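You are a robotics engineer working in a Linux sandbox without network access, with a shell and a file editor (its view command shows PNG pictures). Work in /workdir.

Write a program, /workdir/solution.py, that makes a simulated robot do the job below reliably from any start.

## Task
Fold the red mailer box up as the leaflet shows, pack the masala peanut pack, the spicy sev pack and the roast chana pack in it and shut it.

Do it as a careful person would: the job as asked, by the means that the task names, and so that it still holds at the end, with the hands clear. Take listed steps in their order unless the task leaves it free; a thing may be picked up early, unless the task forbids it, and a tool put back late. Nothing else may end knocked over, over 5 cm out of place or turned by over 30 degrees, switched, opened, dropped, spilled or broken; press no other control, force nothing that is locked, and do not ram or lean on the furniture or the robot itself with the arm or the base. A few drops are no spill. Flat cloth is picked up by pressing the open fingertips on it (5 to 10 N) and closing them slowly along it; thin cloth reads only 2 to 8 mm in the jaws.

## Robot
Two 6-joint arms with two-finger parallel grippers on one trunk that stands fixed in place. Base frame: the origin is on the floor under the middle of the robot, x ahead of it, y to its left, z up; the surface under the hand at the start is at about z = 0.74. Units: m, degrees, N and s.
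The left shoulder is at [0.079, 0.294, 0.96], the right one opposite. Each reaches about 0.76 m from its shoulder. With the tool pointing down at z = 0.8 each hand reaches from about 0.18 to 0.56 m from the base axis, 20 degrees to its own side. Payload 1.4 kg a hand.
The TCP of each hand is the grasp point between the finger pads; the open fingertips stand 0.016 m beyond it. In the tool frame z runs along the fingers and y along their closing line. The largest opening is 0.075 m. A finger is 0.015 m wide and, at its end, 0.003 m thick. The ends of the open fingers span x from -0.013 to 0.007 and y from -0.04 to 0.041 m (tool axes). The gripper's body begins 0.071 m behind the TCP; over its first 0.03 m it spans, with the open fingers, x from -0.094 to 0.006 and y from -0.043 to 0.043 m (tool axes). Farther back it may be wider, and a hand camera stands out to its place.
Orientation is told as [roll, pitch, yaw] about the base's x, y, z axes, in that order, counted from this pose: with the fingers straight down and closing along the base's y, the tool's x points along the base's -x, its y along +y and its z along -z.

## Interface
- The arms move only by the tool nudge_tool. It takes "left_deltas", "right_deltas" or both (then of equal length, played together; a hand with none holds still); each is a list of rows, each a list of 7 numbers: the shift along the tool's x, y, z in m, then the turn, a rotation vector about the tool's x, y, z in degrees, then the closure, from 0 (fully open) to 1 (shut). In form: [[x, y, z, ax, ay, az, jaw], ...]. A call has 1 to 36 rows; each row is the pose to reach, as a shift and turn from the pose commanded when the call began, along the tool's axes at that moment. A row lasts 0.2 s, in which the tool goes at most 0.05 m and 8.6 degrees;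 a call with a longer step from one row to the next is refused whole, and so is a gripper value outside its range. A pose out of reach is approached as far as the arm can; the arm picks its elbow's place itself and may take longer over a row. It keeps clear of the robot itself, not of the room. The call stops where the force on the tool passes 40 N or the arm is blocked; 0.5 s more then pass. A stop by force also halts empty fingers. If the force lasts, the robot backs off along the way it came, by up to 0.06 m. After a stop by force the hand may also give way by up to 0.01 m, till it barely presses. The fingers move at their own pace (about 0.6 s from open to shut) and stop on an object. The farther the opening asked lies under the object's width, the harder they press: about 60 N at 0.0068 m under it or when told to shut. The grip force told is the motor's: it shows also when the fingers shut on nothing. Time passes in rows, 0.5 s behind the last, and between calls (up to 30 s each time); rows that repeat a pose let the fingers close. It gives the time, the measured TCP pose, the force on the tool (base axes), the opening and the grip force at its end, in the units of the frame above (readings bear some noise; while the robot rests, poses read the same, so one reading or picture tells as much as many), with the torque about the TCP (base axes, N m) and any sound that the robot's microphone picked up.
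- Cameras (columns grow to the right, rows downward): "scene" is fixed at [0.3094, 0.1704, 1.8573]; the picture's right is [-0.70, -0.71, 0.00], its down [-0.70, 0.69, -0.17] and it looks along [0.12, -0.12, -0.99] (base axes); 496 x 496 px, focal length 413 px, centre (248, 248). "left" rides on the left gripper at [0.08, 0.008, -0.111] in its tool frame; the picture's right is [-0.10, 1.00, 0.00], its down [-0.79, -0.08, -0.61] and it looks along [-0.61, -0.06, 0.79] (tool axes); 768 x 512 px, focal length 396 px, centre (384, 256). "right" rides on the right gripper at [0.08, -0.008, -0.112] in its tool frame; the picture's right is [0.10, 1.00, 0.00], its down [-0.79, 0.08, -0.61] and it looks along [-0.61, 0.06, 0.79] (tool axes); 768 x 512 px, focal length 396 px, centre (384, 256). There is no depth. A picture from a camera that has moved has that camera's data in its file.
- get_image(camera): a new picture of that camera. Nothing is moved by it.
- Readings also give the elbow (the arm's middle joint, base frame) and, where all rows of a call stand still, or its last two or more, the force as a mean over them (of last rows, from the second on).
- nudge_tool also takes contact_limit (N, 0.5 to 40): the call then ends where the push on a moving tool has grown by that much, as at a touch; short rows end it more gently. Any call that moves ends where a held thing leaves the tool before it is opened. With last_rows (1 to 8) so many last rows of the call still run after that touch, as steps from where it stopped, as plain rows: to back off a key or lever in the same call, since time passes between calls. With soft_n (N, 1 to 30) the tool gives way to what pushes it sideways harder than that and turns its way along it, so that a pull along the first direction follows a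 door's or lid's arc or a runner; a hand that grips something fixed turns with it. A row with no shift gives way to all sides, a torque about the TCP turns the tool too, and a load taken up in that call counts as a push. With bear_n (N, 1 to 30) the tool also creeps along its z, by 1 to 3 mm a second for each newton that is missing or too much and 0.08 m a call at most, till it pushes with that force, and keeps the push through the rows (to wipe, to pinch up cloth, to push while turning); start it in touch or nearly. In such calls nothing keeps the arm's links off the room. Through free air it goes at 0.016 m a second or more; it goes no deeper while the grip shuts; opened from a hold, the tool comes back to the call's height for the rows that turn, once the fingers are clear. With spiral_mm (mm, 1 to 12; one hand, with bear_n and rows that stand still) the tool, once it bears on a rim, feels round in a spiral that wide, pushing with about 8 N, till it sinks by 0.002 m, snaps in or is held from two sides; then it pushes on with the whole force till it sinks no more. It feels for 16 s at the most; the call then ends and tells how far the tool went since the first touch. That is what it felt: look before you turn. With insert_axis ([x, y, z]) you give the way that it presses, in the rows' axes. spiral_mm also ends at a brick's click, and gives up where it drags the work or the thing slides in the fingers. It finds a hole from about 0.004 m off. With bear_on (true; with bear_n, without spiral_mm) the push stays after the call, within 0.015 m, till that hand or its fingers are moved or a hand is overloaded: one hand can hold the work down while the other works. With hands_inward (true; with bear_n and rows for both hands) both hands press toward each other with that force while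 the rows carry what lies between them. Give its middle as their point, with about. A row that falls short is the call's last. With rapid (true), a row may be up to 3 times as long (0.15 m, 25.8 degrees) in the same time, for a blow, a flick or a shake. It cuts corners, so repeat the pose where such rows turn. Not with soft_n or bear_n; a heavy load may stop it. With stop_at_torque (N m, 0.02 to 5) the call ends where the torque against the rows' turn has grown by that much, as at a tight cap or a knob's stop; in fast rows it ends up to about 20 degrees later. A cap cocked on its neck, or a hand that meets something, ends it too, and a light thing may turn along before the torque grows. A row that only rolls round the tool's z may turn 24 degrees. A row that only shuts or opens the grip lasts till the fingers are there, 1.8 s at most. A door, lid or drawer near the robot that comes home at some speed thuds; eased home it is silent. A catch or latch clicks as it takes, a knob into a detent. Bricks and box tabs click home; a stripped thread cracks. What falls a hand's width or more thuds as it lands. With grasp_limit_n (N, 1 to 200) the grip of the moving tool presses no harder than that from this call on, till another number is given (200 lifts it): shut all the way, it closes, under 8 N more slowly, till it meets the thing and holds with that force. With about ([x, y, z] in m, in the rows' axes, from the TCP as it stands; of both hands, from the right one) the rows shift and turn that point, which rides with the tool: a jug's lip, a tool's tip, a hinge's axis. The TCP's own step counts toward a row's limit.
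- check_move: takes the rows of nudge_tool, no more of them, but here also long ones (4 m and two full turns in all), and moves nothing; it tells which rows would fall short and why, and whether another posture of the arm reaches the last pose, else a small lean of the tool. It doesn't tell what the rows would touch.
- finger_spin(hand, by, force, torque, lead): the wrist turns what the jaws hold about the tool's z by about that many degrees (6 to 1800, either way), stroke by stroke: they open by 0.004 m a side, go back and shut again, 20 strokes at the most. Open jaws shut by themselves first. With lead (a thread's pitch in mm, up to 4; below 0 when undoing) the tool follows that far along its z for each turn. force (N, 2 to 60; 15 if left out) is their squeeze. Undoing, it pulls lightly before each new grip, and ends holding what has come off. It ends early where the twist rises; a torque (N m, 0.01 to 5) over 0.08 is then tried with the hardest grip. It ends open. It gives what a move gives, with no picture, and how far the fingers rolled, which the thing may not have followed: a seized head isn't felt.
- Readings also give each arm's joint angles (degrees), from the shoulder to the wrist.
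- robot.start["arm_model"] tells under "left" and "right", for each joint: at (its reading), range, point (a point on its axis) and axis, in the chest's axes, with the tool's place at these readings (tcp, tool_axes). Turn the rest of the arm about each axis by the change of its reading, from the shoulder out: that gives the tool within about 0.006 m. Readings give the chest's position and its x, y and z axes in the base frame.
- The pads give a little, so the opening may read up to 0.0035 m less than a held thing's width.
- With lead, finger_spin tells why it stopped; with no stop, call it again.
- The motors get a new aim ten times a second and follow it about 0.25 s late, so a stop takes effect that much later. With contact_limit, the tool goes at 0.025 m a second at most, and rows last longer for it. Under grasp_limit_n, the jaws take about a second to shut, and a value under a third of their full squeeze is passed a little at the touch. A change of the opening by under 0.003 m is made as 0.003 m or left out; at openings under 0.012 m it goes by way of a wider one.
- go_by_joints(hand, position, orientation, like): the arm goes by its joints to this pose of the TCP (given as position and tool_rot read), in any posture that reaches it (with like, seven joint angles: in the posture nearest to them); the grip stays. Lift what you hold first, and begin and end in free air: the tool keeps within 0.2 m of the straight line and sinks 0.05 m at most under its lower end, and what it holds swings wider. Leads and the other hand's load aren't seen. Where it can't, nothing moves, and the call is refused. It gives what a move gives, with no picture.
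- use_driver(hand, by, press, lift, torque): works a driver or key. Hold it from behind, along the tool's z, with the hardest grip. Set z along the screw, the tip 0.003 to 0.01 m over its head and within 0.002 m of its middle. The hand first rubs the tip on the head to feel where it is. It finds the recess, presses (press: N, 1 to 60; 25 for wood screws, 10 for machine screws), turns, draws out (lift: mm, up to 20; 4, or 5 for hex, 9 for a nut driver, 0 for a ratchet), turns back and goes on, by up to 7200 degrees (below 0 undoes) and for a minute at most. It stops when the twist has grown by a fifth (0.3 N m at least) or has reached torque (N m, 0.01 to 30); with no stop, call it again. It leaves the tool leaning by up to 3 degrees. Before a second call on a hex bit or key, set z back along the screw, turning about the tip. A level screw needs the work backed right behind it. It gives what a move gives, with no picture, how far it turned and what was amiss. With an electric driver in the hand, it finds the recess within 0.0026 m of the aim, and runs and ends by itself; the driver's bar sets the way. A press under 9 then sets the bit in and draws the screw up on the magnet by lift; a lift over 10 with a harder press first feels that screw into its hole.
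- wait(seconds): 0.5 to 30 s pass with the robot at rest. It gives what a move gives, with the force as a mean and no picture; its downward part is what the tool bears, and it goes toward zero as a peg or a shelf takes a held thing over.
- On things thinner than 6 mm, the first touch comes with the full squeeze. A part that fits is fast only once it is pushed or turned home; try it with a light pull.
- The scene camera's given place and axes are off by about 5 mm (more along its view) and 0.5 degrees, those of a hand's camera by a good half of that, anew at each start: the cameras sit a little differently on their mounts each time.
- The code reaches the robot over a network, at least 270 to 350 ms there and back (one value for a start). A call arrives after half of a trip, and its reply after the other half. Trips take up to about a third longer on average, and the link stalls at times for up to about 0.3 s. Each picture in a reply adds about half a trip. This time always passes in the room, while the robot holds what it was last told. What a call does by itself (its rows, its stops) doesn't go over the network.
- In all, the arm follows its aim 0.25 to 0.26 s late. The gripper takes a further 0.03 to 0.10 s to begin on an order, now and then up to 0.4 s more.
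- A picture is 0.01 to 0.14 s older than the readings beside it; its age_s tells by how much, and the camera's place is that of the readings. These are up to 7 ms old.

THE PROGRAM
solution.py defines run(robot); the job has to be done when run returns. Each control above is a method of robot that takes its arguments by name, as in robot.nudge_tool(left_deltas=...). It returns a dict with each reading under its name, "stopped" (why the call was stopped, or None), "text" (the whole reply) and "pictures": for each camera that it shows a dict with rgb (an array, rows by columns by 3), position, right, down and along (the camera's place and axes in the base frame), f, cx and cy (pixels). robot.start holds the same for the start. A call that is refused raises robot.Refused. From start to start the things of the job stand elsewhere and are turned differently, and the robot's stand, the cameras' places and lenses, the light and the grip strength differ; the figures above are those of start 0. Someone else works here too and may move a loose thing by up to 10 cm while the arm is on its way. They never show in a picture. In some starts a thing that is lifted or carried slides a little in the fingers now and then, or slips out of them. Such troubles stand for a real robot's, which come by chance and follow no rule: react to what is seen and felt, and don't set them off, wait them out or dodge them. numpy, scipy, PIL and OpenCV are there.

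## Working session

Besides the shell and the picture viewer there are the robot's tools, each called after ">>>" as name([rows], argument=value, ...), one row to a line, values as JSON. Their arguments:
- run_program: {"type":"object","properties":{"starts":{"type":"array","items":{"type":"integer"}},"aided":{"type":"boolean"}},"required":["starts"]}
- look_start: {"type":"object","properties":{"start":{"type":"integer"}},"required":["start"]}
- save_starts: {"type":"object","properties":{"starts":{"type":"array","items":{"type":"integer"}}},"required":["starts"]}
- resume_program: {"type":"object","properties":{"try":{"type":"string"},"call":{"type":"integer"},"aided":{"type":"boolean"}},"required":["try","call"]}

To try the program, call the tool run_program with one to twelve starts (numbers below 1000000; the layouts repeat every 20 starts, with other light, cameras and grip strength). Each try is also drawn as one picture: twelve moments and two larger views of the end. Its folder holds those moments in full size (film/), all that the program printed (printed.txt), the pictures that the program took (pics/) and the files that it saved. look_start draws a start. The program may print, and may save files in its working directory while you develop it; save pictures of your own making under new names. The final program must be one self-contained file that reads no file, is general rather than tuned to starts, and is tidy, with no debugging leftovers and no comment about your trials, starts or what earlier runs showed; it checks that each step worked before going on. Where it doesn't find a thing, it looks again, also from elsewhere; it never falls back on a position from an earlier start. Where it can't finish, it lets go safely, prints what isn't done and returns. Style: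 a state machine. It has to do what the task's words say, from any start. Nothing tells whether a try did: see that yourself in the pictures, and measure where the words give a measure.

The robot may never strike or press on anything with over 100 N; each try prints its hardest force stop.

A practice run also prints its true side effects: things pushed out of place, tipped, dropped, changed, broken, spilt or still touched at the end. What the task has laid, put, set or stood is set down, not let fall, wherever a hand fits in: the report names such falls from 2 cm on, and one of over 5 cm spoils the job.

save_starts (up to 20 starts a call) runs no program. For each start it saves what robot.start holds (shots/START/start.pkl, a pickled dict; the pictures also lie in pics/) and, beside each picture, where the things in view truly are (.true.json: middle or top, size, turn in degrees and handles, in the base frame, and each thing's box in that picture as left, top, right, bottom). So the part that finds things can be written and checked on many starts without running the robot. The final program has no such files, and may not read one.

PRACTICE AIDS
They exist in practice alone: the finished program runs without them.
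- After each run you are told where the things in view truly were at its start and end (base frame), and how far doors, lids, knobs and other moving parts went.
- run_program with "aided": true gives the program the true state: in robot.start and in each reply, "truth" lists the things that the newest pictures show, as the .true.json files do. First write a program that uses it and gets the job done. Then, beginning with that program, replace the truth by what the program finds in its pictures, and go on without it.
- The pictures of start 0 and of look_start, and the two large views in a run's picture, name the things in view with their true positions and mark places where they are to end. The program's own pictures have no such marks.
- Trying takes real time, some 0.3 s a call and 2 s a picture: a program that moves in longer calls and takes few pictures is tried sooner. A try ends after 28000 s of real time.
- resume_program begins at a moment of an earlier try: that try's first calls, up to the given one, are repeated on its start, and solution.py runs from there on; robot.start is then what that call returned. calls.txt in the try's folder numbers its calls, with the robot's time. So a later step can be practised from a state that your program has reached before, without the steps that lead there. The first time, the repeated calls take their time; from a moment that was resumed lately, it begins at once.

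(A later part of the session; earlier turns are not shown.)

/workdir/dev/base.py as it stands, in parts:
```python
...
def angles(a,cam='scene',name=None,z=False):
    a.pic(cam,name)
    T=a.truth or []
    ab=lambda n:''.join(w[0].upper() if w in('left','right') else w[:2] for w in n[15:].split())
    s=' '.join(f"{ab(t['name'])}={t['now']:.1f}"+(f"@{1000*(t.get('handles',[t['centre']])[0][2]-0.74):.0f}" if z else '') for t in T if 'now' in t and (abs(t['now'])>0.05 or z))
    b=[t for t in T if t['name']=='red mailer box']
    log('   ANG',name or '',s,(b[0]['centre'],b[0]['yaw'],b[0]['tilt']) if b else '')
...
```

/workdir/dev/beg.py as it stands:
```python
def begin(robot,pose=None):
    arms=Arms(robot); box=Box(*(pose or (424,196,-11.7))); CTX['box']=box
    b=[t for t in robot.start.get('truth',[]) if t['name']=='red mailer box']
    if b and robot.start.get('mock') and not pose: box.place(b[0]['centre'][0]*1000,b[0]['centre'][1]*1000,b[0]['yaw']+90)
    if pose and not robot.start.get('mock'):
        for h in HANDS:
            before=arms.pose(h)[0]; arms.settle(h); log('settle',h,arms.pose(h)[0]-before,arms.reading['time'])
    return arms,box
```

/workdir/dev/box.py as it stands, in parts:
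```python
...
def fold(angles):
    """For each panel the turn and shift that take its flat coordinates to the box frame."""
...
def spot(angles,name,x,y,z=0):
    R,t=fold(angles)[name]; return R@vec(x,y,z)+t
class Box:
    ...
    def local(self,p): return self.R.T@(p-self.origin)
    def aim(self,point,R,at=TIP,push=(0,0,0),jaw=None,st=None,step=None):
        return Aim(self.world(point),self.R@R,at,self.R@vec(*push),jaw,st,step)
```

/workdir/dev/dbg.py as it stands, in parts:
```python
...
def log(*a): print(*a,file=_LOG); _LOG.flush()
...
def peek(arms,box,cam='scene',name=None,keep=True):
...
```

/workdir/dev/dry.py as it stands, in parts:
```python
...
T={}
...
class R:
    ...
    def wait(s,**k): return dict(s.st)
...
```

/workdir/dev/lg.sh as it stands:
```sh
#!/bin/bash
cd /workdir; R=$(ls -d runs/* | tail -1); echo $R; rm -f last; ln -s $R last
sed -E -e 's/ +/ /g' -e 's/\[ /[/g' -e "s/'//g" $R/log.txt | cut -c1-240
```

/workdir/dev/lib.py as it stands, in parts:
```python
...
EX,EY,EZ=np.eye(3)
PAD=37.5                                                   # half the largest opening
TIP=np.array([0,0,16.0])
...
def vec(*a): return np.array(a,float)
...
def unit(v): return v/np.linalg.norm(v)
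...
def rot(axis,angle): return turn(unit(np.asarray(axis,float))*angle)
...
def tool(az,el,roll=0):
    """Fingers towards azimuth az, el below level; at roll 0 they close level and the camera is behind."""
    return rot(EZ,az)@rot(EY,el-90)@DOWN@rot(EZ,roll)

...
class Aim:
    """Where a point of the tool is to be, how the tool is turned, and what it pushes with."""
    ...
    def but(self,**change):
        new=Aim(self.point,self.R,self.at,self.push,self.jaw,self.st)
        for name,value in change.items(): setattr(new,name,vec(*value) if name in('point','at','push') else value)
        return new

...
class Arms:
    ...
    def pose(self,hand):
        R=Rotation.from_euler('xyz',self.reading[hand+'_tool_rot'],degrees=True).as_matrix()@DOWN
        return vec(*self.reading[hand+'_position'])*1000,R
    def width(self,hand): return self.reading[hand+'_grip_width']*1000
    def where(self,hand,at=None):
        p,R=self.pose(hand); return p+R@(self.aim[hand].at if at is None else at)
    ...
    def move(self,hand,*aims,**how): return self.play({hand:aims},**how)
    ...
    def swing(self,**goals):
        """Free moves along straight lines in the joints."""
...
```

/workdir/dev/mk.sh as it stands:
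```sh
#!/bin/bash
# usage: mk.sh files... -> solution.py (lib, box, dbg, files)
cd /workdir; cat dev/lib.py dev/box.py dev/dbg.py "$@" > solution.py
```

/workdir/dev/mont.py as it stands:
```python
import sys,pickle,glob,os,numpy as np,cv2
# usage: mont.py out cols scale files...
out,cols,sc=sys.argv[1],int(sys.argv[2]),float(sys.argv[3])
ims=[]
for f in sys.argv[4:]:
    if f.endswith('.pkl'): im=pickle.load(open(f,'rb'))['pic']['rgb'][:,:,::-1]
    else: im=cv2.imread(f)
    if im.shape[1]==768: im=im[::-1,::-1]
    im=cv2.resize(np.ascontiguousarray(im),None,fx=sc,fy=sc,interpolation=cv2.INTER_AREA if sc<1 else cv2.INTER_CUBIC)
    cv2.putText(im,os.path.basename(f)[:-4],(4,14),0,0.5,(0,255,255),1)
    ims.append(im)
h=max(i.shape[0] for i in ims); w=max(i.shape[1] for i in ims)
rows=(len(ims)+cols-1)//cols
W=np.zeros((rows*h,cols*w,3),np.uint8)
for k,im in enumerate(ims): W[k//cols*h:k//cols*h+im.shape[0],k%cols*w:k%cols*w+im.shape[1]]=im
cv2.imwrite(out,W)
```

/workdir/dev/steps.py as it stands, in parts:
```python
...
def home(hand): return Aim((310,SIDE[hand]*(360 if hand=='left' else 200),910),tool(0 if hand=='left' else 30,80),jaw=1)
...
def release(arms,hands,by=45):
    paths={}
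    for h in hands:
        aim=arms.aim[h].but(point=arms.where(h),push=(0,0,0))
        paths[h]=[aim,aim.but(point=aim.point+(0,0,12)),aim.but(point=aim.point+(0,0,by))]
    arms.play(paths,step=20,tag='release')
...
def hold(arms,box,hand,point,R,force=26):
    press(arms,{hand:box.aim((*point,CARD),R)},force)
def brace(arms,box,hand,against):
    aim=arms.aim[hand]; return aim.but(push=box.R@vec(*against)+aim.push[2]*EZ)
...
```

```bash
cd /workdir; cat > dev/e20.py <<'EOF'
def trial(arms,box,h,N,name,bend,top=45,Y=30,press_=24):
    R=tool(-96,82); s=np.sign(R[:,1]@EX); mid=vec(4,0,16)
    spot_=vec(-93,Y,1.4)
    arms.swing(left=[box.aim(spot_+(0,0,45),R,mid,jaw=0)])
    arms.move(h,box.aim(spot_+(0,0,14),R,mid),box.aim(spot_-(0,0,4),R,mid,(0,0,-1),step=4),step=15,tag='swing')
    p,Rm=arms.pose(h)
    arms.move(h,Aim(p+Rm@mid,Rm,mid,box.R@vec(6,0,-2)),step=6,rest=2,tag='slide')
    for k in range(2):
        p,Rm=arms.pose(h)
        arms.move(h,Aim(p+Rm@mid,Rm,mid,box.R@vec(3,0,-26)),step=10,tag='swing')
    p,Rm=arms.pose(h); share=vec(4,s*PAD*0.55,16)
    arms.move(h,Aim(p+Rm@share,Rm,share,(0,0,-press_)),step=10,tag='share')
    arms.move(h,arms.aim[h].but(jaw=1),grasp_limit_n=N,tag='shut'); log(arms.reading['left_grip_force'])
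    thumb=vec(4,s*(arms.width(h)/2+1),16); p,Rm=arms.pose(h); foot=p+Rm@thumb
    arms.move(h,*[Aim(foot,rot(box.R@EY,a)@Rm,thumb,(0,0,-press_),st={'front':a}) for a in np.arange(0,top+1,bend)],step=45,bend=8.5,tag='turn')
    ang=peek(arms,box,h,f'{name}',keep=False)
    arms.move(h,arms.aim[h].but(jaw=0),tag='open')
    release(arms,[h]); ang=peek(arms,box,h,name+'z')
    return ang.get('front',0)
def run(robot):
    arms,box=begin(robot,(403,116,75)); h='left'
    arms.swing(right=[home('right').but(point=(300,-150,900))])
    for N,bend,name in ((10,7.5,'a'),(10,3,'b'),(7,7.5,'c'),(14,7.5,'d')):
        log('TRIAL',N,bend)
        if trial(arms,box,h,N,name,bend)>4: break
EOF
dev/mk.sh dev/steps.py dev/beg.py dev/e20.py
```

```text
(no output)
```

>>> resume_program(try="028_start0", call=12, aided=true)

```text
start 0: the program ran to its end; ended at 54 s after 15 calls; force stops 0; side effects: none; picture: runs/035_start0/film.png
truly, at the start (base frame, m): red mailer box middle [0.424, 0.196, 0.741], turned -102.0 degrees; masala peanut pack middle [0.352, -0.226, 0.757], turned -77.0 degrees; red mailer box inside top [0.427, 0.195, 0.743], turned -102.0 degrees; spicy sev pack middle [0.426, -0.205, 0.757], turned -74.0 degrees; roast chana pack middle [0.499, -0.184, 0.757], turned -71.0 degrees; red mailer box front wall middle [0.337, 0.214, 0.741], turned to 0.0 degrees (shut 90.0, open 0.0); red mailer box right front ear middle [0.314, 0.101, 0.741], turned to -0.0 degrees (shut 90.0, open 0.0); red mailer box right outer wall middle [0.398, 0.072, 0.741], turned to -0.0 degrees (shut 90.0, open 0.0); red mailer box left front ear middle [0.361, 0.326, 0.741], turned to -0.0 degrees (shut 90.0, open 0.0); red mailer box right wall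 top middle [0.391, 0.037, 0.741], turned to 0.0 degrees (shut 90.0, open 0.0); red mailer box back wall middle [0.511, 0.178, 0.741], turned to -0.0 degrees (shut 90.0, open 0.0); red mailer box left outer wall middle [0.449, 0.319, 0.741], turned to -0.0 degrees (shut 90.0, open 0.0); red mailer box right back ear middle [0.486, 0.065, 0.741], turned to 0.0 degrees (shut 90.0, open 0.0); red mailer box right inner wall middle [0.384, 0.003, 0.741], turned to 0.0 degrees (shut 90.0, open 0.0); red mailer box left wall top middle [0.456, 0.354, 0.741], turned to 0.0 degrees (shut 90.0, open 0.0); red mailer box left back ear middle [0.533, 0.291, 0.741], turned to 0.0 degrees (shut 90.0, open 0.0)
truly, at the end (base frame, m): red mailer box middle [0.405, 0.123, 0.742], turned -15.0 degrees; masala peanut pack middle [0.352, -0.226, 0.757], turned -77.0 degrees; red mailer box inside top [0.406, 0.127, 0.743], turned -15.0 degrees; spicy sev pack middle [0.426, -0.205, 0.757], turned -74.0 degrees; roast chana pack middle [0.499, -0.184, 0.757], turned -71.0 degrees; red mailer box front wall middle [0.381, 0.037, 0.744], turned to 4.9 degrees (shut 90.0, open 0.0); red mailer box left front ear middle [0.271, 0.069, 0.744], turned to 0.0 degrees (shut 90.0, open 0.0); red mailer box left outer wall middle [0.283, 0.156, 0.742], turned to 0.0 degrees (shut 90.0, open 0.0); red mailer box left wall top middle [0.249, 0.166, 0.742], turned to 0.0 degrees (shut 90.0, open 0.0); red mailer box right front ear middle [0.492, 0.008, 0.744], turned to 0.0 degrees (shut 90.0, open 0.0); red mailer box back wall middle [0.428, 0.209, 0.742], turned to -0.0 degrees (shut 90.0, open 0.0); red mailer box left back ear middle [0.317, 0.238, 0.742], turned to 0.1 degrees (shut 90.0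, open 0.0); red mailer box right outer wall middle [0.526, 0.089, 0.742], turned to 0.0 degrees (shut 90.0, open 0.0); red mailer box left inner wall middle [0.215, 0.175, 0.742], turned to -0.0 degrees (shut 90.0, open 0.0); red mailer box right wall top middle [0.561, 0.08, 0.742], turned to 0.1 degrees (shut 90.0, open 0.0); pack tray middle [0.426, -0.205, 0.747], turned -74.0 degrees
truly, parts that move: red mailer box front wall turns from 90 (shut) to 0 (open) degrees: 0 at the start, 0 to 4.9 on the way, 4.9 at the end; red mailer box right front ear turns from 90 (shut) to 0 (open) degrees: -0 at the start, -0 to -0 on the way, 0 at the end; red mailer box right outer wall turns from 90 (shut) to 0 (open) degrees: -0 at the start, -0 to 0.1 on the way, 0 at the end; red mailer box left front ear turns from 90 (shut) to 0 (open) degrees: -0 at the start, -0 to -0 on the way, 0 at the end; red mailer box right wall top turns from 90 (shut) to 0 (open) degrees: 0 at the start, 0 to 0.1 on the way, 0.1 at the end; red mailer box back wall turns from 90 (shut) to 0 (open) degrees: -0 at the start, -0 to -0 on the way, -0 at the end; red mailer box left outer wall turns from 90 (shut) to 0 (open) degrees: -0 at the start, -0 to -0 on the way, 0 at the end; red mailer box right back ear turns from 90 (shut) to 0 (open) degrees: 0 at the start, 0 to 0.1 on the way, 0.1 at the end
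```

```bash
cd /workdir; dev/lg.sh
```

```text
runs/035_start0
settle left [0. 0.3 -0.2] 26.2
settle right [0. 0. 0.1] 27.2
TRIAL 10 7.5
t37 slide l at[-77.8 32.4 3.9] e[16.2 2.1 -0.5] F[3.4 0.2 -2.6] w75.0
t41 share l at[-60.3 31. 1.3] e[-3.3 -1.6 0.8] F[0.3 -0.1 -24.4] w75.0
t47 shut l at[-60.3 31.1 1.3] e[-3.3 -1.5 0.8] F[0.3 -0.1 -24.3] w74.1
12.6
t49 turn l at[-33.2 31.4 -6. ] e[9.8 2.1 -7.8] F[-0.9 -0. -22. ] w54.9
 SEE a {front: 4.9} ([0.405, 0.123, 0.741], 75.0, 0)
t51 open l at[-40.4 30.1 0.2] e[2.7 0.7 -1.5] F[-0.3 0.1 -23.6] w73.5
t53 release l at[-40.6 31.7 43.8] e[-0.2 1.6 -1.4] F[0.3 -0. 0.3] w74.8
 SEE az {front: 4.9} ([0.405, 0.123, 0.742], 75.0, 0)
```

```bash
cd /workdir
tail -5 last/calls.txt | cut -c1-150
cat > dev/e21.py <<'EOF'
def run(robot):
    arms,box=begin(robot,(405,123,75))
    arms.swing(right=[home('right').but(point=(330,-100,880))])
    hold(arms,box,'left',(10,22),rot(EY,30)@tool(-80,82),25)
    arms.move('left',brace(arms,box,'left',(-2,0,0)),tag='counter')
    Y=22; R=rot(EY,-25)@tool(-100,80); at=vec(4,0,16)
    out=vec(-135,Y,0)
    arms.swing(right=[box.aim(out+(0,0,40),R,at,jaw=1)])
    arms.move('right',box.aim(out+(0,0,12),R,at),box.aim(out-(0,0,4),R,at,(0,0,-1),step=4),step=15,rest=1,tag='touch')
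    met=box.local(arms.where('right'))
    arms.move('right',box.aim(met+(12,0,0),R,at,(3,0,-1)),step=5,tag='in'); peek(arms,box,'right','in',keep=False)
    def tip(a):
        p=spot({'front':a},'front',-np.interp(a,(10,40),(114,106)),Y,np.interp(a,(10,40),(-5,-3)))
        Rp,tp=fold({'front':a})['front']
        return box.aim(p+(0,0,met[2]),rot(EY,-np.interp(a,(30,100),(0,15)))@R,at,Rp@vec(np.interp(a,(0,40),(3,0)),0,3),st={'front':a})
    a0=10
    for end in (30,60,90,100,110,120):
        arms.move('right',*[tip(a) for a in range(a0,end+1,5)],step=10,tag='lift')
        ang=peek(arms,box,'right',f'g{end}',keep=False); a0=end
        if ang.get('front',end)<end/3: return
        if end>=60:
            here=box.local(arms.where('right')); R1=box.R.T@arms.aim['right'].R
            arms.move('right',*[tip(a).but(push=(0,0,0)) for a in range(end,end-41,-10)],step=12,tag='back')
            peek(arms,box,'right',f'h{end}',keep=False); a0=end-30
    arms.move('right',box.aim(here+(-55,0,40),R1,at),tag='up')
    release(arms,['left'],100)
    peek(arms,box,'left','r0')
    robot.wait(seconds=30); peek(arms,box,'left','r1')
EOF
dev/mk.sh dev/steps.py dev/beg.py dev/e21.py; python3 dev/dry.py 0
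```

```text
23 49.2 s nudge_tool
24 49.6 s get_image
25 51.0 s nudge_tool
26 53.4 s nudge_tool
27 53.7 s get_image
0 lift r.f19-front:0
0 back r.f19-front:0
0 lift r.f19-front:0
0 lift r.f19-front:0
0 lift r.f19-front:1
```

>>> resume_program(try="035_start0", call=27, aided=true)

```text
start 0: the program ran to its end; ended at 78 s after 15 calls; force stops 0; side effects: gift is still touched; gift front is still touched; picture: runs/036_start0/film.png
truly, at the start (base frame, m): red mailer box middle [0.424, 0.196, 0.741], turned -102.0 degrees; masala peanut pack middle [0.352, -0.226, 0.757], turned -77.0 degrees; red mailer box inside top [0.427, 0.195, 0.743], turned -102.0 degrees; spicy sev pack middle [0.426, -0.205, 0.757], turned -74.0 degrees; roast chana pack middle [0.499, -0.184, 0.757], turned -71.0 degrees; red mailer box front wall middle [0.337, 0.214, 0.741], turned to 0.0 degrees (shut 90.0, open 0.0); red mailer box right front ear middle [0.314, 0.101, 0.741], turned to -0.0 degrees (shut 90.0, open 0.0); red mailer box right outer wall middle [0.398, 0.072, 0.741], turned to -0.0 degrees (shut 90.0, open 0.0); red mailer box left front ear middle [0.361, 0.326, 0.741], turned to -0.0 degrees (shut 90.0, open 0.0); red mailer box right wall top middle [0.391, 0.037, 0.741], turned to 0.0 degrees (shut 90.0, open 0.0); red mailer box back wall middle [0.511, 0.178, 0.741], turned to -0.0 degrees (shut 90.0, open 0.0); red mailer box left outer wall middle [0.449, 0.319, 0.741], turned to -0.0 degrees (shut 90.0, open 0.0); red mailer box right back ear middle [0.486, 0.065, 0.741], turned to 0.0 degrees (shut 90.0, open 0.0); red mailer box right inner wall middle [0.384, 0.003, 0.741], turned to 0.0 degrees (shut 90.0, open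 0.0); red mailer box left wall top middle [0.456, 0.354, 0.741], turned to 0.0 degrees (shut 90.0, open 0.0); red mailer box left back ear middle [0.533, 0.291, 0.741], turned to 0.0 degrees (shut 90.0, open 0.0)
truly, at the end (base frame, m): red mailer box middle [0.405, 0.119, 0.741], turned -15.0 degrees; masala peanut pack middle [0.352, -0.226, 0.757], turned -77.0 degrees; red mailer box inside top [0.406, 0.123, 0.743], turned -15.0 degrees; spicy sev pack middle [0.426, -0.205, 0.757], turned -74.0 degrees; roast chana pack middle [0.499, -0.184, 0.757], turned -71.0 degrees; red mailer box front wall middle [0.382, 0.035, 0.752], turned to 18.4 degrees (shut 90.0, open 0.0); red mailer box back wall middle [0.428, 0.205, 0.742], turned to 0.0 degrees (shut 90.0, open 0.0); red mailer box left front ear middle [0.271, 0.066, 0.751], turned to 0.0 degrees (shut 90.0, open 0.0); red mailer box left outer wall middle [0.283, 0.152, 0.742], turned to 0.0 degrees (shut 90.0, open 0.0); red mailer box left back ear middle [0.317, 0.234, 0.742], turned to 0.1 degrees (shut 90.0, open 0.0); red mailer box left wall top middle [0.249, 0.161, 0.742], turned to 0.0 degrees (shut 90.0, open 0.0); red mailer box right front ear middle [0.494, 0.006, 0.751], turned to 0.0 degrees (shut 90.0, open 0.0); red mailer box lid middle [0.451, 0.29, 0.742], turned to -0.0 degrees (shut 90.0, open 0.0); red mailer box right back ear middle [0.539, 0.174, 0.742], turned to 0.1 degrees (shut 90.0, open 0.0); red mailer box right outer wall middle [0.527, 0.086, 0.742], turned to 0.0 degrees (shut 90.0, open 0.0); red mailer box left inner wall middle [0.215, 0.171, 0.741], turned to -0.0 degrees (shut 90.0, open 0.0)
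truly, parts that move: red mailer box front wall turns from 90 (shut) to 0 (open) degrees: 0 at the start, 0 to 18.4 on the way, 18.4 at the end; red mailer box right front ear turns from 90 (shut) to 0 (open) degrees: -0 at the start, -0 to -0 on the way, 0 at the end; red mailer box right outer wall turns from 90 (shut) to 0 (open) degrees: -0 at the start, -0 to 0.1 on the way, 0 at the end; red mailer box left front ear turns from 90 (shut) to 0 (open) degrees: -0 at the start, -0 to -0 on the way, 0 at the end; red mailer box right wall top turns from 90 (shut) to 0 (open) degrees: 0 at the start, 0 to 0.1 on the way, 0.1 at the end; red mailer box back wall turns from 90 (shut) to 0 (open) degrees: -0 at the start, -0 to -0 on the way, 0 at the end; red mailer box left outer wall turns from 90 (shut) to 0 (open) degrees: -0 at the start, -0 to -0 on the way, 0 at the end; red mailer box right back ear turns from 90 (shut) to 0 (open) degrees: 0 at the start, 0 to 0.1 on the way, 0.1 at the end
```

```bash
cd /workdir; dev/lg.sh
```

```text
runs/036_start0
settle left [0. 0. -0.2] 54.9
settle right [-0.1 0.1 0. ] 55.9
t61 down l at[10.3 20.1 8.6] e[0.3 -1.9 9.9] F[-1.9 -0.9 -5.3] w22.3
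t63 press l at[16.4 22.7 -0.8] e[6.1 2.6 -9.4] F[0.3 0.6 -21.9] w0.0
t64 counter l at[15.2 22.7 -0.3] e[5. 2.6 -8.9] F[-1.5 0.4 -21.9] w0.0
t69 touch r at[-137.4 22. 0.2] e[-2.4 0. 4.2] F[2.5 -0.1 -4.7] w0.0
t72 in r at[-125.9 20.6 1.2] e[-0.5 -1.4 1. ] F[3.4 0.2 -2.1] w0.0
 SEE in {front: 3.6} ([0.405, 0.119, 0.741], 75.0, 0)
t74 lift r at[-123.8 20.6 12.7] e[-19.6 -1.4 -10.7] F[4.9 0.8 1.8] w0.0
 SEE g30 {front: 12.5} ([0.405, 0.119, 0.741], 75.0, 0)
t77 lift r at[-121.2 21.1 19.3] e[-36.2 -0.9 -23.1] F[8.6 1.1 1.4] w0.0
 SEE g60 {front: 18.4} ([0.405, 0.119, 0.741], 75.0, 0)
```

```bash
cd /workdir; cat >> dev/steps.py <<'EOF'
def sweep(arms,box,hand,hinge,axis,by,turn_by=0,T=3,N=0,shrink=0,stride=20,tag='sweep',st=None):
    """Carry the fingertip round a hinge line by so many degrees; returns the push that it took."""
    at=arms.aim[hand].at; R0=box.R.T@arms.aim[hand].R
    def polar():
        d=box.local(arms.where(hand))-hinge; along=d@axis; return along,d-along*axis
    along,r0=polar(); done=0; sign=np.sign(by); axis=axis*sign; along*=sign; by=abs(by)
    for k in range(12):
        r=polar()[1]; done=np.degrees(np.arctan2(np.cross(r0,r)@axis,r0@r))%360; done-=360*(done>300)
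        if k:
            lag=np.radians(goal-done)*np.linalg.norm(r); T=np.clip(T+0.16*lag,0,14)
            if goal>=by and abs(lag)<2.5: break
        goal=min(by,done+stride); aims=[]
        for a in np.linspace(done,goal,4)[1:]:
            e=rot(axis,a-done)@unit(r); length=np.linalg.norm(r)-shrink*(a-done)/by
            aims.append(box.aim(hinge+along*axis+length*e,rot(axis,turn_by*a/by)@R0,at,T*np.cross(axis,e)-N*e,st=st and st(a)))
        arms.move(hand,*aims,step=15,tag=tag)
    return T
EOF
cat > dev/e21.py <<'EOF'
def run(robot):
    arms,box=begin(robot,(405,123,75))
    arms.swing(right=[home('right').but(point=(330,-100,880))])
    hold(arms,box,'left',(10,22),rot(EY,30)@tool(-80,82),25)
    arms.move('left',brace(arms,box,'left',(-2,0,0)),tag='counter')
    Y=22; R=rot(EY,-25)@tool(-100,80); at=vec(4,0,16)
    out=vec(-135,Y,0)
    arms.swing(right=[box.aim(out+(0,0,40),R,at,jaw=1)])
    arms.move('right',box.aim(out+(0,0,12),R,at),box.aim(out-(0,0,4),R,at,(0,0,-1),step=4),step=15,rest=1,tag='touch')
    met=box.local(arms.where('right'))
    arms.move('right',box.aim(met+(12,0,0),R,at,(3,0,-1)),step=5,tag='in'); peek(arms,box,'right','in',keep=False)
    H=vec(-56.4,0,1.35); T=3.5
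    for by,N,tb,sh in ((25,4,-10,0),(30,1,-5,8),(30,0,0,8)):
        T=sweep(arms,box,'right',H,EY,by,tb,T,N,sh); ang=peek(arms,box,'right',f'g{by}',keep=False)
    for k in range(3):
        keep=arms.aim['right']
        sweep(arms,box,'right',H,EY,-35,0,0,stride=40,tag='back'); peek(arms,box,'right',f'h{k}',keep=False)
        arms.move('right',keep,step=15,tag='again')
        T=sweep(arms,box,'right',H,EY,13,0,T); ang=peek(arms,box,'right',f'k{k}',keep=False)
    sweep(arms,box,'right',H,EY,-50,0,0,stride=50,tag='back')
    release(arms,['left','right'],100)
    peek(arms,box,'left','r0')
    robot.wait(seconds=30); peek(arms,box,'left','r1')
EOF
dev/mk.sh dev/steps.py dev/beg.py dev/e21.py; python3 dev/dry.py 0
```

```text
(no output)
```

>>> resume_program(try="035_start0", call=27, aided=true)

```text
start 0: the program ran to its end; ended at 143 s after 43 calls; force stops 0; side effects: none; picture: runs/037_start0/film.png
truly, at the start (base frame, m): red mailer box middle [0.424, 0.196, 0.741], turned -102.0 degrees; masala peanut pack middle [0.352, -0.226, 0.757], turned -77.0 degrees; red mailer box inside top [0.427, 0.195, 0.743], turned -102.0 degrees; spicy sev pack middle [0.426, -0.205, 0.757], turned -74.0 degrees; roast chana pack middle [0.499, -0.184, 0.757], turned -71.0 degrees; red mailer box front wall middle [0.337, 0.214, 0.741], turned to 0.0 degrees (shut 90.0, open 0.0); red mailer box right front ear middle [0.314, 0.101, 0.741], turned to -0.0 degrees (shut 90.0, open 0.0); red mailer box right outer wall middle [0.398, 0.072, 0.741], turned to -0.0 degrees (shut 90.0, open 0.0); red mailer box left front ear middle [0.361, 0.326, 0.741], turned to -0.0 degrees (shut 90.0, open 0.0); red mailer box right wall top middle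 [0.391, 0.037, 0.741], turned to 0.0 degrees (shut 90.0, open 0.0); red mailer box back wall middle [0.511, 0.178, 0.741], turned to -0.0 degrees (shut 90.0, open 0.0); red mailer box left outer wall middle [0.449, 0.319, 0.741], turned to -0.0 degrees (shut 90.0, open 0.0); red mailer box right back ear middle [0.486, 0.065, 0.741], turned to 0.0 degrees (shut 90.0, open 0.0); red mailer box right inner wall middle [0.384, 0.003, 0.741], turned to 0.0 degrees (shut 90.0, open 0.0); red mailer box left wall top middle [0.456, 0.354, 0.741], turned to 0.0 degrees (shut 90.0, open 0.0); red mailer box left back ear middle [0.533, 0.291, 0.741], turned to 0.0 degrees (shut 90.0, open 0.0)
truly, at the end (base frame, m): red mailer box middle [0.405, 0.119, 0.741], turned -15.0 degrees; masala peanut pack middle [0.352, -0.226, 0.757], turned -77.0 degrees; red mailer box inside top [0.406, 0.123, 0.743], turned -15.0 degrees; spicy sev pack middle [0.426, -0.205, 0.757], turned -74.0 degrees; roast chana pack middle [0.499, -0.184, 0.757], turned -71.0 degrees; red mailer box back wall middle [0.428, 0.205, 0.742], turned to 0.0 degrees (shut 90.0, open 0.0); red mailer box front wall middle [0.383, 0.038, 0.758], turned to 31.8 degrees (shut 90.0, open 0.0); red mailer box left outer wall middle [0.283, 0.152, 0.742], turned to 0.0 degrees (shut 90.0, open 0.0); red mailer box left back ear middle [0.317, 0.234, 0.742], turned to 0.1 degrees (shut 90.0, open 0.0); red mailer box left front ear middle [0.272, 0.069, 0.758], turned to 0.0 degrees (shut 90.0, open 0.0); red mailer box left wall top middle [0.249, 0.161, 0.742], turned to 0.0 degrees (shut 90.0, open 0.0); red mailer box lid middle [0.451, 0.289, 0.742], turned to -0.0 degrees (shut 90.0, open 0.0); red mailer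 box right back ear middle [0.539, 0.174, 0.742], turned to 0.1 degrees (shut 90.0, open 0.0); red mailer box right outer wall middle [0.526, 0.086, 0.742], turned to 0.0 degrees (shut 90.0, open 0.0); red mailer box left lid wing middle [0.348, 0.317, 0.742], turned to 0.1 degrees (shut 90.0, open 0.0); red mailer box right front ear middle [0.494, 0.009, 0.758], turned to 0.0 degrees (shut 90.0, open 0.0)
truly, parts that move: red mailer box front wall turns from 90 (shut) to 0 (open) degrees: 0 at the start, 0 to 34.6 on the way, 31.8 at the end; red mailer box right front ear turns from 90 (shut) to 0 (open) degrees: -0 at the start, -0 to -0 on the way, 0 at the end; red mailer box right outer wall turns from 90 (shut) to 0 (open) degrees: -0 at the start, -0 to -0 on the way, 0 at the end; red mailer box left front ear turns from 90 (shut) to 0 (open) degrees: -0 at the start, -0 to -0 on the way, 0 at the end; red mailer box right wall top turns from 90 (shut) to 0 (open) degrees: 0 at the start, 0 to 0.1 on the way, 0.1 at the end; red mailer box back wall turns from 90 (shut) to 0 (open) degrees: -0 at the start, -0 to -0 on the way, 0 at the end; red mailer box left outer wall turns from 90 (shut) to 0 (open) degrees: -0 at the start, -0 to -0 on the way, 0 at the end; red mailer box right back ear turns from 90 (shut) to 0 (open) degrees: 0 at the start, 0 to 0.1 on the way, 0.1 at the end
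```

```bash
cd /workdir; dev/lg.sh
```

```text
runs/037_start0
settle left [0. 0. -0.2] 54.9
settle right [-0.1 0.1 0. ] 55.9
t61 down l at[10. 20.7 8.3] e[-0. -1.3 9.6] F[-1.8 -0.9 -5.2] w22.1
t63 press l at[15.6 23.1 -0.6] e[5.6 2.4 -9. ] F[0.2 0.5 -22.2] w0.0
t64 counter l at[14.6 22.9 -0.4] e[4.6 2.2 -8.8] F[-1.5 0.5 -22. ] w0.0
t69 touch r at[-137.6 22.6 0. ] e[-2.6 0.6 4. ] F[2.5 -0.2 -4.5] w0.0
t72 in r at[-125.8 22.8 1.4] e[-0.2 0.1 1.4] F[3.5 -0.1 -2.3] w0.0
 SEE in {front: 4.5} ([0.405, 0.119, 0.741], 75.0, 0)
t74 sweep r at[-119.3 22.4 24.1] e[2.3 -0.4 -1. ] F[3.2 0.2 3.9] w0.0
t75 sweep r at[-117.8 22.1 27.1] e[-0.7 -0.6 -2.6] F[4.8 0. 2.8] w0.0
t77 sweep r at[-117.3 22.2 27.6] e[-0.6 -0.6 -2. ] F[4.7 0.2 3. ] w0.0
 SEE g25 {front: 27.8} ([0.405, 0.119, 0.741], 75.0, 0)
t79 sweep r at[-113.2 22.5 34.1] e[-12.4 0.3 -9.1] F[6.3 0.4 1.8] w0.0
t80 sweep r at[-60.8 12.5 82.9] e[34.3 -9.7 35.4] F[-0. 0.2 2.2] w0.0
t82 sweep r at[-109.9 23. 71.5] e[0.6 0.8 -2.5] F[-0.9 -0. 0.9] w0.0
 SEE g30 {front: 31.8} ([0.405, 0.119, 0.741], 75.0, 0)
t84 sweep r at[-80.2 22.8 83.1] e[0.9 -0.2 2.6] F[0.7 -0.1 -0.8] w0.0
t86 sweep r at[-67.8 23.4 85.8] e[-0.9 0.4 2.4] F[1. -0. -1.4] w0.0
 SEE g30 {front: 31.8} ([0.405, 0.119, 0.741], 75.0, 0)
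t88 back r at[-113.7 23.4 63.7] e[0.5 -0. -0.3] F[-0.4 0. 0.7] w0.0
 SEE h0 {front: 31.8} ([0.405, 0.119, 0.741], 75.0, 0)
t90 again r at[-67.9 23.6 84.5] e[-0.9 0.6 1.1] F[0.4 0. -0.9] w0.0
t92 sweep r at[-48.9 23.7 87.1] e[0. 0. 2.1] F[0.6 -0. -0.9] w0.0
 SEE k0 {front: 31.8} ([0.405, 0.119, 0.741], 75.0, 0)
t94 back r at[-99.8 25.1 73.5] e[-0.4 1.4 -2.4] F[-1.2 0. 1.4] w0.0
 SEE h1 {front: 31.8} ([0.405, 0.119, 0.741], 75.0, 0)
t96 again r at[-49.3 23.9 86.9] e[-0.4 0.3 1.9] F[0.7 -0. -1. ] w0.0
t98 sweep r at[-30.2 23.8 85.2] e[0.1 -0.1 2.1] F[0.7 -0.1 -1.1] w0.0
 SEE k1 {front: 31.8} ([0.405, 0.119, 0.741], 75.0, 0)
t100 back r at[-83.1 26. 83. ] e[0. 2.1 -2.1] F[-1.4 -0. 1.6] w0.0
 SEE h2 {front: 31.8} ([0.405, 0.119, 0.741], 75.0, 0)
t102 again r at[-31.1 24.4 85.7] e[-0.8 0.4 2.6] F[0.9 -0. -1.3] w0.0
t104 sweep r at[-14.1 24.9 80.7] e[-1.3 0.5 2.9] F[1.1 -0. -1.5] w0.0
t105 sweep r at[-11.4 24.9 82.3] e[0.5 0.5 2.8] F[0.8 -0. -1. ] w0.0
 SEE k2 {front: 31.8} ([0.405, 0.119, 0.741], 75.0, 0)
t108 back r at[-88.9 26.2 85.1] e[0.6 1.3 -2.8] F[-1.8 0. 2. ] w0.0
t111 release l at[14.2 24. 96.7] e[-0.5 1.1 -2.8] F[0.5 0.2 0.8] w0.0
t111 release r at[-89.9 27.3 181.2] e[-1. 1.1 -3.9] F[-1.2 0.2 1. ] w0.0
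 SEE r0 {front: 31.8} ([0.405, 0.119, 0.741], 75.0, 0)
 SEE r1 {front: 31.8} ([0.405, 0.119, 0.741], 75.0, 0)
```

```bash
cd /workdir; python3 dev/mont.py /tmp/m.png 2 0.8 last/in_right.pkl last/g25_right.pkl last/g30_right.pkl last/r0_left.pkl
```

```text
(no output)
```

View /tmp/m.png

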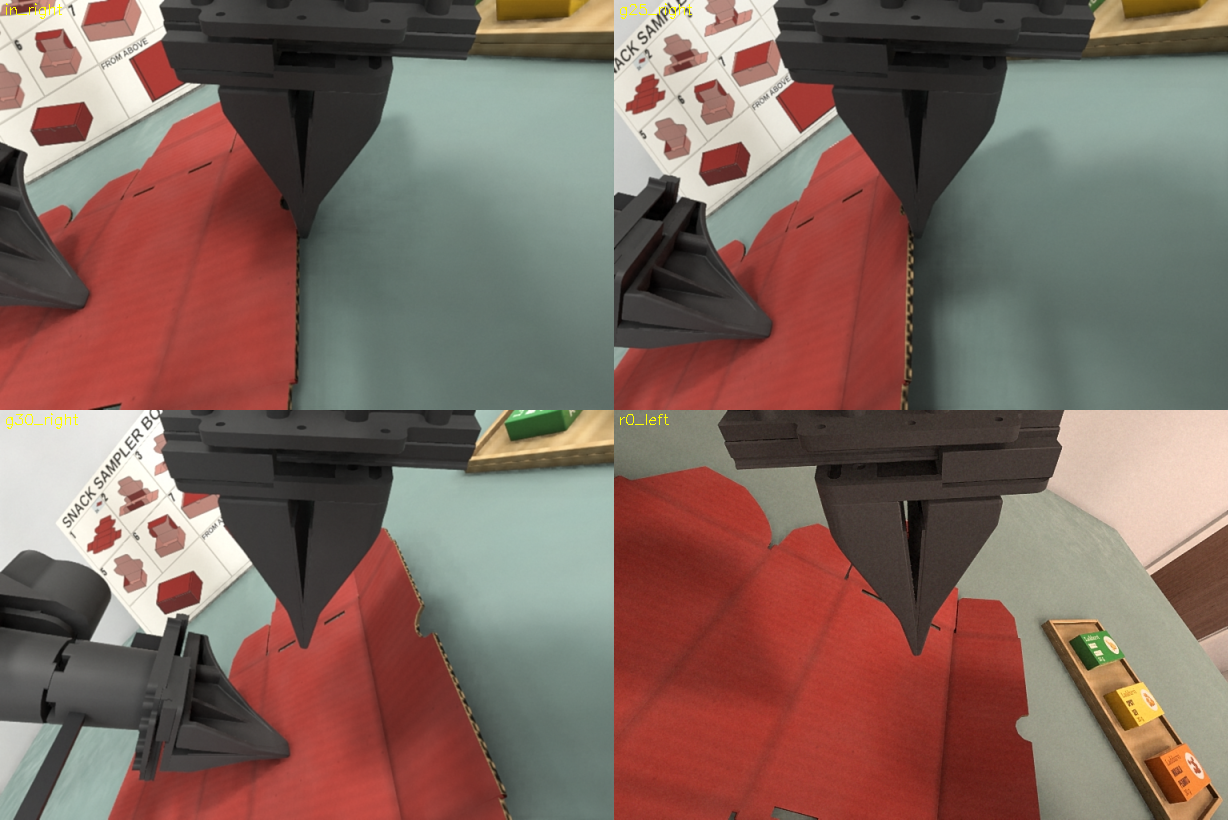

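```bash
cd /workdir; tail -2 last/calls.txt | cut -c1-150
cat > dev/e21.py <<'EOF'
def run(robot):
    arms,box=begin(robot,(405,119,75)); box.angles['front']=32
    arms.swing(right=[box.aim((-160,22,110),tool(0,42,90))])
    hold(arms,box,'left',(15,22),rot(EY,25)@tool(-80,82),25)
    arms.move('left',brace(arms,box,'left',(-2,0,0)),tag='counter')
    Y=22; R=tool(0,42,90); at=TIP
    arms.swing(right=[box.aim((-140,Y,40),R,at,jaw=1)])
    arms.move('right',box.aim((-130,Y,12),R,at),box.aim((-103,Y,10),R,at),step=15,tag='in'); peek(arms,box,'right','in',keep=False)
    H=vec(-56.4,0,1.35); T=4
    for by in (25,25,20):
        T=sweep(arms,box,'right',H,EY,by,0,T,0.5); ang=peek(arms,box,'right',f'g{by}',keep=False)
    for k in range(5):
        keep=arms.aim['right']
        sweep(arms,box,'right',H,EY,-35,0,0,stride=40,tag='swing'); peek(arms,box,'right',f'h{k}',keep=False)
        arms.move('right',keep,step=15,tag='swing')
        if k<4: T=sweep(arms,box,'right',H,EY,10,0,T); ang=peek(arms,box,'right',f'k{k}',keep=False)
    sweep(arms,box,'right',H,EY,-50,0,0,stride=50,tag='back')
    arms.move('right',box.aim((-140,Y,60),R))
    release(arms,['left','right'],100)
    peek(arms,box,'left','r0')
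    robot.wait(seconds=30); peek(arms,box,'left','r1')
EOF
dev/mk.sh dev/steps.py dev/beg.py dev/e21.py; python3 dev/dry.py 0 | grep -E "GAP|MARG|CHEST"
```

```text
69 142.2 s wait
70 142.5 s get_image
```

>>> resume_program(try="037_start0", call=70, aided=true)

```text
start 0: the program ran to its end; ended at 248 s after 60 calls; force stops 0; side effects: none; picture: runs/038_start0/film.png
truly, at the start (base frame, m): red mailer box middle [0.424, 0.196, 0.741], turned -102.0 degrees; masala peanut pack middle [0.352, -0.226, 0.757], turned -77.0 degrees; red mailer box inside top [0.427, 0.195, 0.743], turned -102.0 degrees; spicy sev pack middle [0.426, -0.205, 0.757], turned -74.0 degrees; roast chana pack middle [0.499, -0.184, 0.757], turned -71.0 degrees; red mailer box front wall middle [0.337, 0.214, 0.741], turned to 0.0 degrees (shut 90.0, open 0.0); red mailer box right front ear middle [0.314, 0.101, 0.741], turned to -0.0 degrees (shut 90.0, open 0.0); red mailer box right outer wall middle [0.398, 0.072, 0.741], turned to -0.0 degrees (shut 90.0, open 0.0); red mailer box left front ear middle [0.361, 0.326, 0.741], turned to -0.0 degrees (shut 90.0, open 0.0); red mailer box right wall top middle [0.391, 0.037, 0.741], turned to 0.0 degrees (shut 90.0, open 0.0); red mailer box back wall middle [0.511, 0.178, 0.741], turned to -0.0 degrees (shut 90.0, open 0.0); red mailer box left outer wall middle [0.449, 0.319, 0.741], turned to -0.0 degrees (shut 90.0, open 0.0); red mailer box right back ear middle [0.486, 0.065, 0.741], turned to 0.0 degrees (shut 90.0, open 0.0); red mailer box right inner wall middle [0.384, 0.003, 0.741], turned to 0.0 degrees (shut 90.0, open 0.0); red mailer box left wall top middle [0.456, 0.354, 0.741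], turned to 0.0 degrees (shut 90.0, open 0.0); red mailer box left back ear middle [0.533, 0.291, 0.741], turned to 0.0 degrees (shut 90.0, open 0.0)
truly, at the end (base frame, m): red mailer box middle [0.405, 0.119, 0.742], turned -15.0 degrees; masala peanut pack middle [0.352, -0.226, 0.757], turned -77.0 degrees; red mailer box inside top [0.406, 0.123, 0.743], turned -15.0 degrees; spicy sev pack middle [0.426, -0.205, 0.757], turned -74.0 degrees; roast chana pack middle [0.499, -0.184, 0.757], turned -71.0 degrees; red mailer box front wall middle [0.387, 0.052, 0.771], turned to 66.7 degrees (shut 90.0, open 0.0); red mailer box back wall middle [0.428, 0.205, 0.741], turned to -0.0 degrees (shut 90.0, open 0.0); red mailer box left outer wall middle [0.283, 0.151, 0.742], turned to 0.0 degrees (shut 90.0, open 0.0); red mailer box left front ear middle [0.276, 0.082, 0.77], turned to 0.0 degrees (shut 90.0, open 0.0); red mailer box left back ear middle [0.316, 0.233, 0.742], turned to 0.1 degrees (shut 90.0, open 0.0); red mailer box left wall top middle [0.248, 0.161, 0.742], turned to 0.0 degrees (shut 90.0, open 0.0); red mailer box right front ear middle [0.498, 0.022, 0.77], turned to 0.0 degrees (shut 90.0, open 0.0); red mailer box right outer wall middle [0.526, 0.086, 0.742], turned to 0.0 degrees (shut 90.0, open 0.0); red mailer box lid middle [0.45, 0.289, 0.741], turned to 0.0 degrees (shut 90.0, open 0.0); red mailer box right back ear middle [0.538, 0.174, 0.742], turned to 0.1 degrees (shut 90.0, open 0.0); red mailer box left lid wing middle [0.348, 0.317, 0.742], turned to 0.1 degrees (shut 90.0, open 0.0)
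truly, parts that move: red mailer box front wall turns from 90 (shut) to 0 (open) degrees: 0 at the start, 0 to 118.8 on the way, 66.7 at the end; red mailer box right front ear turns from 90 (shut) to 0 (open) degrees: -0 at the start, -0 to -0 on the way, 0 at the end; red mailer box right outer wall turns from 90 (shut) to 0 (open) degrees: -0 at the start, -0 to -0 on the way, 0 at the end; red mailer box left front ear turns from 90 (shut) to 0 (open) degrees: -0 at the start, -0 to -0 on the way, 0 at the end; red mailer box right wall top turns from 90 (shut) to 0 (open) degrees: 0 at the start, 0 to 0.1 on the way, 0.1 at the end; red mailer box back wall turns from 90 (shut) to 0 (open) degrees: -0 at the start, -0 to -0 on the way, -0 at the end; red mailer box left outer wall turns from 90 (shut) to 0 (open) degrees: -0 at the start, -0 to -0 on the way, 0 at the end; red mailer box right back ear turns from 90 (shut) to 0 (open) degrees: 0 at the start, 0 to 0.1 on the way, 0.1 at the end
```

```bash
cd /workdir; dev/lg.sh
```

```text
runs/038_start0
settle left [0. -0.1 -0.2] 143.7
settle right [0.4 -0.3 0.3] 144.7
t150 down l at[14.9 22. 3. ] e[-0.1 0. 4.3] F[-0.7 -0.4 -3. ] w0.0
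t152 press l at[18.6 23.9 -0.6] e[3.8 1.9 -3.6] F[-0.3 0.3 -24.3] w0.0
t153 counter l at[15.7 23.7 -0.2] e[0.9 1.7 -3.2] F[-1.6 0.2 -23.6] w0.0
t156 in r at[-102.7 21.6 11.1] e[0.3 -0.4 1.1] F[0.3 0.1 -0.8] w0.0
 SEE in {front: 31.8} ([0.405, 0.119, 0.741], 75.0, 0)
t158 sweep r at[-88.1 20.1 33.9] e[8.5 -1.5 7.6] F[0.1 -0.1 2.6] w0.0
t160 sweep r at[-88. 20.2 32.7] e[4.7 -1.3 4.1] F[1.1 -0.2 1.1] w0.0
t161 sweep r at[-89.2 20.3 31.4] e[2.8 -1.2 3.3] F[0.7 -0. 0.7] w0.0
t162 sweep r at[-90.7 20. 30.1] e[1.4 -1.6 2.1] F[0.9 0.1 -0. ] w0.0
 SEE g25 {front: 47.2} ([0.405, 0.119, 0.741], 75.0, 0)
t164 sweep r at[-88.4 21.1 29.2] e[-9.6 1.1 -10.9] F[1.9 0.5 -0.4] w0.0
t166 sweep r at[-81.9 20.9 33.7] e[-5. 1. -4.8] F[2.9 0.3 0.7] w0.0
t167 sweep r at[-77.2 20.6 36.8] e[-3.4 0.6 -1.9] F[4.7 0.1 0.4] w0.0
t168 sweep r at[-75.9 20.7 37.6] e[-2.2 0.7 -1. ] F[4.7 0. 1. ] w0.0
 SEE g25 {front: 63.9} ([0.405, 0.119, 0.741], 75.0, 0)
t170 sweep r at[-65.9 20.9 41.1] e[-3.6 0.2 -1. ] F[5.9 0.3 -0.8] w0.0
t172 sweep r at[-64.9 20.7 41.4] e[-2.6 -0. -0.5] F[6. 0.2 -0.4] w0.0
t173 sweep r at[-63.3 20.7 42.1] e[-1. -0.1 0.3] F[5.6 0.2 0.1] w0.0
 SEE g20 {front: 82.5} ([0.405, 0.119, 0.741], 75.0, 0)
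 SEE h0 {front: 50.7} ([0.405, 0.119, 0.741], 75.0, 0)
t179 sweep r at[-49.1 19.6 48.9] e[5.2 -2.1 6.5] F[4.3 0.3 -0.8] w0.0
t181 sweep r at[-45.6 19.6 55. ] e[8.3 -2.1 5.6] F[1.8 0. 0.8] w0.0
t182 sweep r at[-46.5 20.2 59.5] e[7. -1.5 3.6] F[0.4 -0. 1.4] w0.0
t184 sweep r at[-47.2 20.2 63.1] e[6. -1.4 2.8] F[0. -0.1 1.2] w0.0
t185 sweep r at[-50.9 22.7 62. ] e[2.2 1.1 -1.6] F[-0.5 -0.2 1.3] w0.0
 SEE k0 {front: 97.5} ([0.405, 0.119, 0.741], 75.0, 0)
 SEE h1 {front: 63.0} ([0.405, 0.119, 0.741], 75.0, 0)
t190 sweep r at[-49.9 24.1 59.8] e[-4.1 0.7 -0.7] F[3.2 0.1 -1.4] w0.0
t192 sweep r at[-48.8 23.6 59.8] e[-2.7 0.2 0.6] F[3.2 0.1 -1.1] w0.0
t193 sweep r at[-47.1 23.3 60.4] e[-1. -0.1 1. ] F[3.2 0. -0.9] w0.0
 SEE k1 {front: 100.8} ([0.405, 0.119, 0.741], 75.0, 0)
 SEE h2 {front: 68.8} ([0.405, 0.119, 0.741], 75.0, 0)
t199 sweep r at[-38.4 24.4 59.5] e[-1.1 0.6 1.3] F[2.7 0.1 -1.4] w0.0
 SEE k2 {front: 109.3} ([0.405, 0.119, 0.741], 75.0, 0)
 SEE h3 {front: 76.0} ([0.405, 0.119, 0.741], 75.0, 0)
t204 sweep r at[-29.1 23.9 56.4] e[-1.4 0.5 1.2] F[3. 0.1 -1.9] w0.0
 SEE k3 {front: 118.0} ([0.405, 0.119, 0.741], 75.0, 0)
 SEE h4 {front: 84.3} ([0.405, 0.119, 0.741], 75.0, 0)
t210 back r at[-76.9 23.7 56.5] e[2.7 -0. 0.9] F[-0.9 -0.2 0.1] w0.0
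t212 back r at[-80.2 24.6 53.4] e[-0.7 0.9 -2.1] F[-0.5 -0.1 -0. ] w0.0
t213 r at[-139. 20.9 57.8] e[1. -1.1 -2.2] F[-0.9 -0.1 1.1] w0.0
t216 release l at[15.2 24.6 97.6] e[-0.7 0.9 -2.2] F[0.5 0. 0.7] w0.0
t216 release r at[-139.9 21.4 154.4] e[-0.9 0.5 -3.4] F[-0.8 0.1 0.8] w0.0
 SEE r0 {front: 66.7} ([0.405, 0.119, 0.742], 75.0, 0)
 SEE r1 {front: 66.7} ([0.405, 0.119, 0.742], 75.0, 0)
```

```bash
cd /workdir; python3 dev/mont.py /tmp/m.png 3 0.55 last/g20_right.pkl last/h0_right.pkl last/k0_right.pkl last/k3_right.pkl last/h4_right.pkl last/r0_left.pkl
```

```text
(no output)
```

View /tmp/m.png

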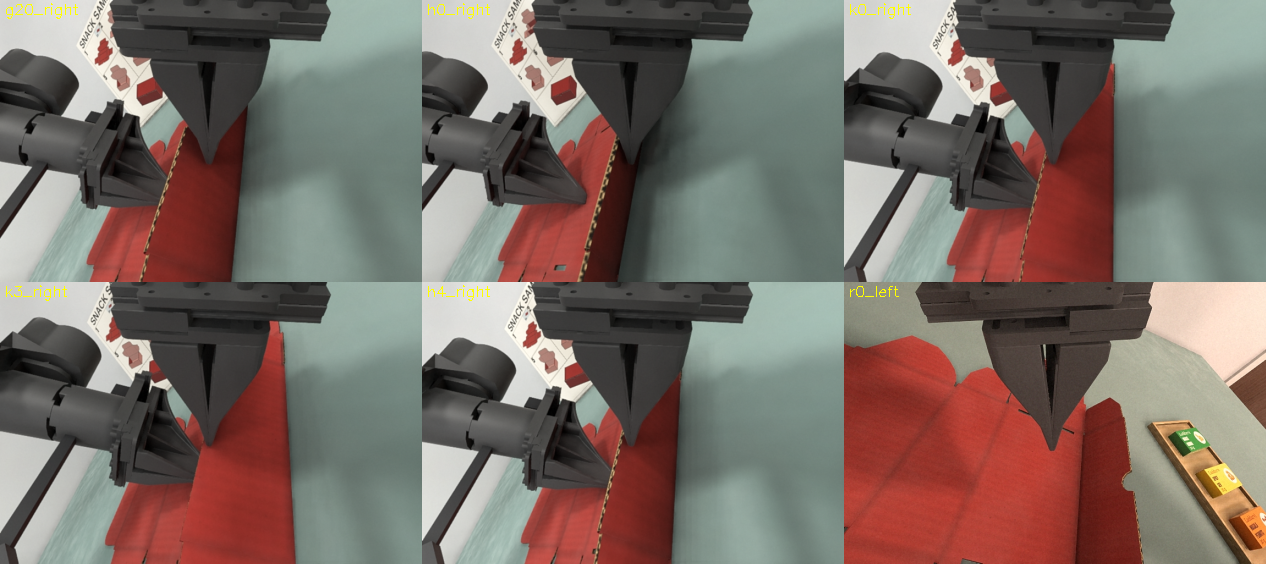

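```bash
cd /workdir; tail -1 last/calls.txt | cut -c1-150
cat > dev/e22.py <<'EOF'
def run(robot):
    arms,box=begin(robot,(405,119,75)); box.angles['front']=67
    hold(arms,box,'left',(40,22),rot(EY,30)@tool(-80,82),22)
    arms.move('left',brace(arms,box,'left',(-2,0,0)),tag='counter')
    Y=22; H=vec(-56.4,Y,1.35)
    def tip(a,T=4.5,r=47):
        e=rot(EY,a)@-EX; n=np.cross(EY,e)
        return box.aim(H+r*e-4*n,tool(0,np.interp(a,(90,150),(42,62)),90),push=T*n,st={'front':a})
    arms.swing(right=[box.aim((-140,Y,60),tool(0,42,90))])
    arms.move('right',tip(45,0),tag='in')
    for k,(top,dwell) in enumerate(((118,0),(118,20),(130,0),(142,0),(154,0),(166,0),(176,0))):
        arms.move('right',*[tip(a) for a in np.linspace(60,top,10)],step=15,tag='lift'); peek(arms,box,'right',f'k{k}',keep=False)
        if dwell: robot.wait(seconds=dwell); peek(arms,box,'right',f'w{k}',keep=False)
        arms.move('right',*[tip(a,0) for a in np.linspace(top,45,10)],step=15,tag='swing'); peek(arms,box,'right',f'h{k}',keep=False)
    arms.move('right',box.aim((-140,Y,60),tool(0,42,90)))
    release(arms,['left','right'],100)
    peek(arms,box,'left','r0')
    robot.wait(seconds=30); peek(arms,box,'left','r1')
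EOF
dev/mk.sh dev/steps.py dev/beg.py dev/e22.py; python3 dev/dry.py 0 | grep -E "GAP|MARG|CHEST"
```

```text
130 247.6 s get_image
0 lift  GAP(24, 'body', 'tip')
0 swing  GAP(24, 'body', 'tip')
0 lift  GAP(19, 'tip', 'tip')
0 swing  GAP(19, 'tip', 'tip')
0 lift  GAP(15, 'tip', 'tip')
0 swing  GAP(15, 'tip', 'tip')
```

```bash
cd /workdir; sed -i -e "s/(40,22),rot(EY,30)/(50,22),rot(EY,35)/" dev/e22.py; dev/mk.sh dev/steps.py dev/beg.py dev/e22.py; python3 dev/dry.py 0 | grep -E "GAP|MARG|CHEST"
```

```text
0 lift  GAP(27, 'tip', 'tip')
0 swing  GAP(27, 'tip', 'tip')
```

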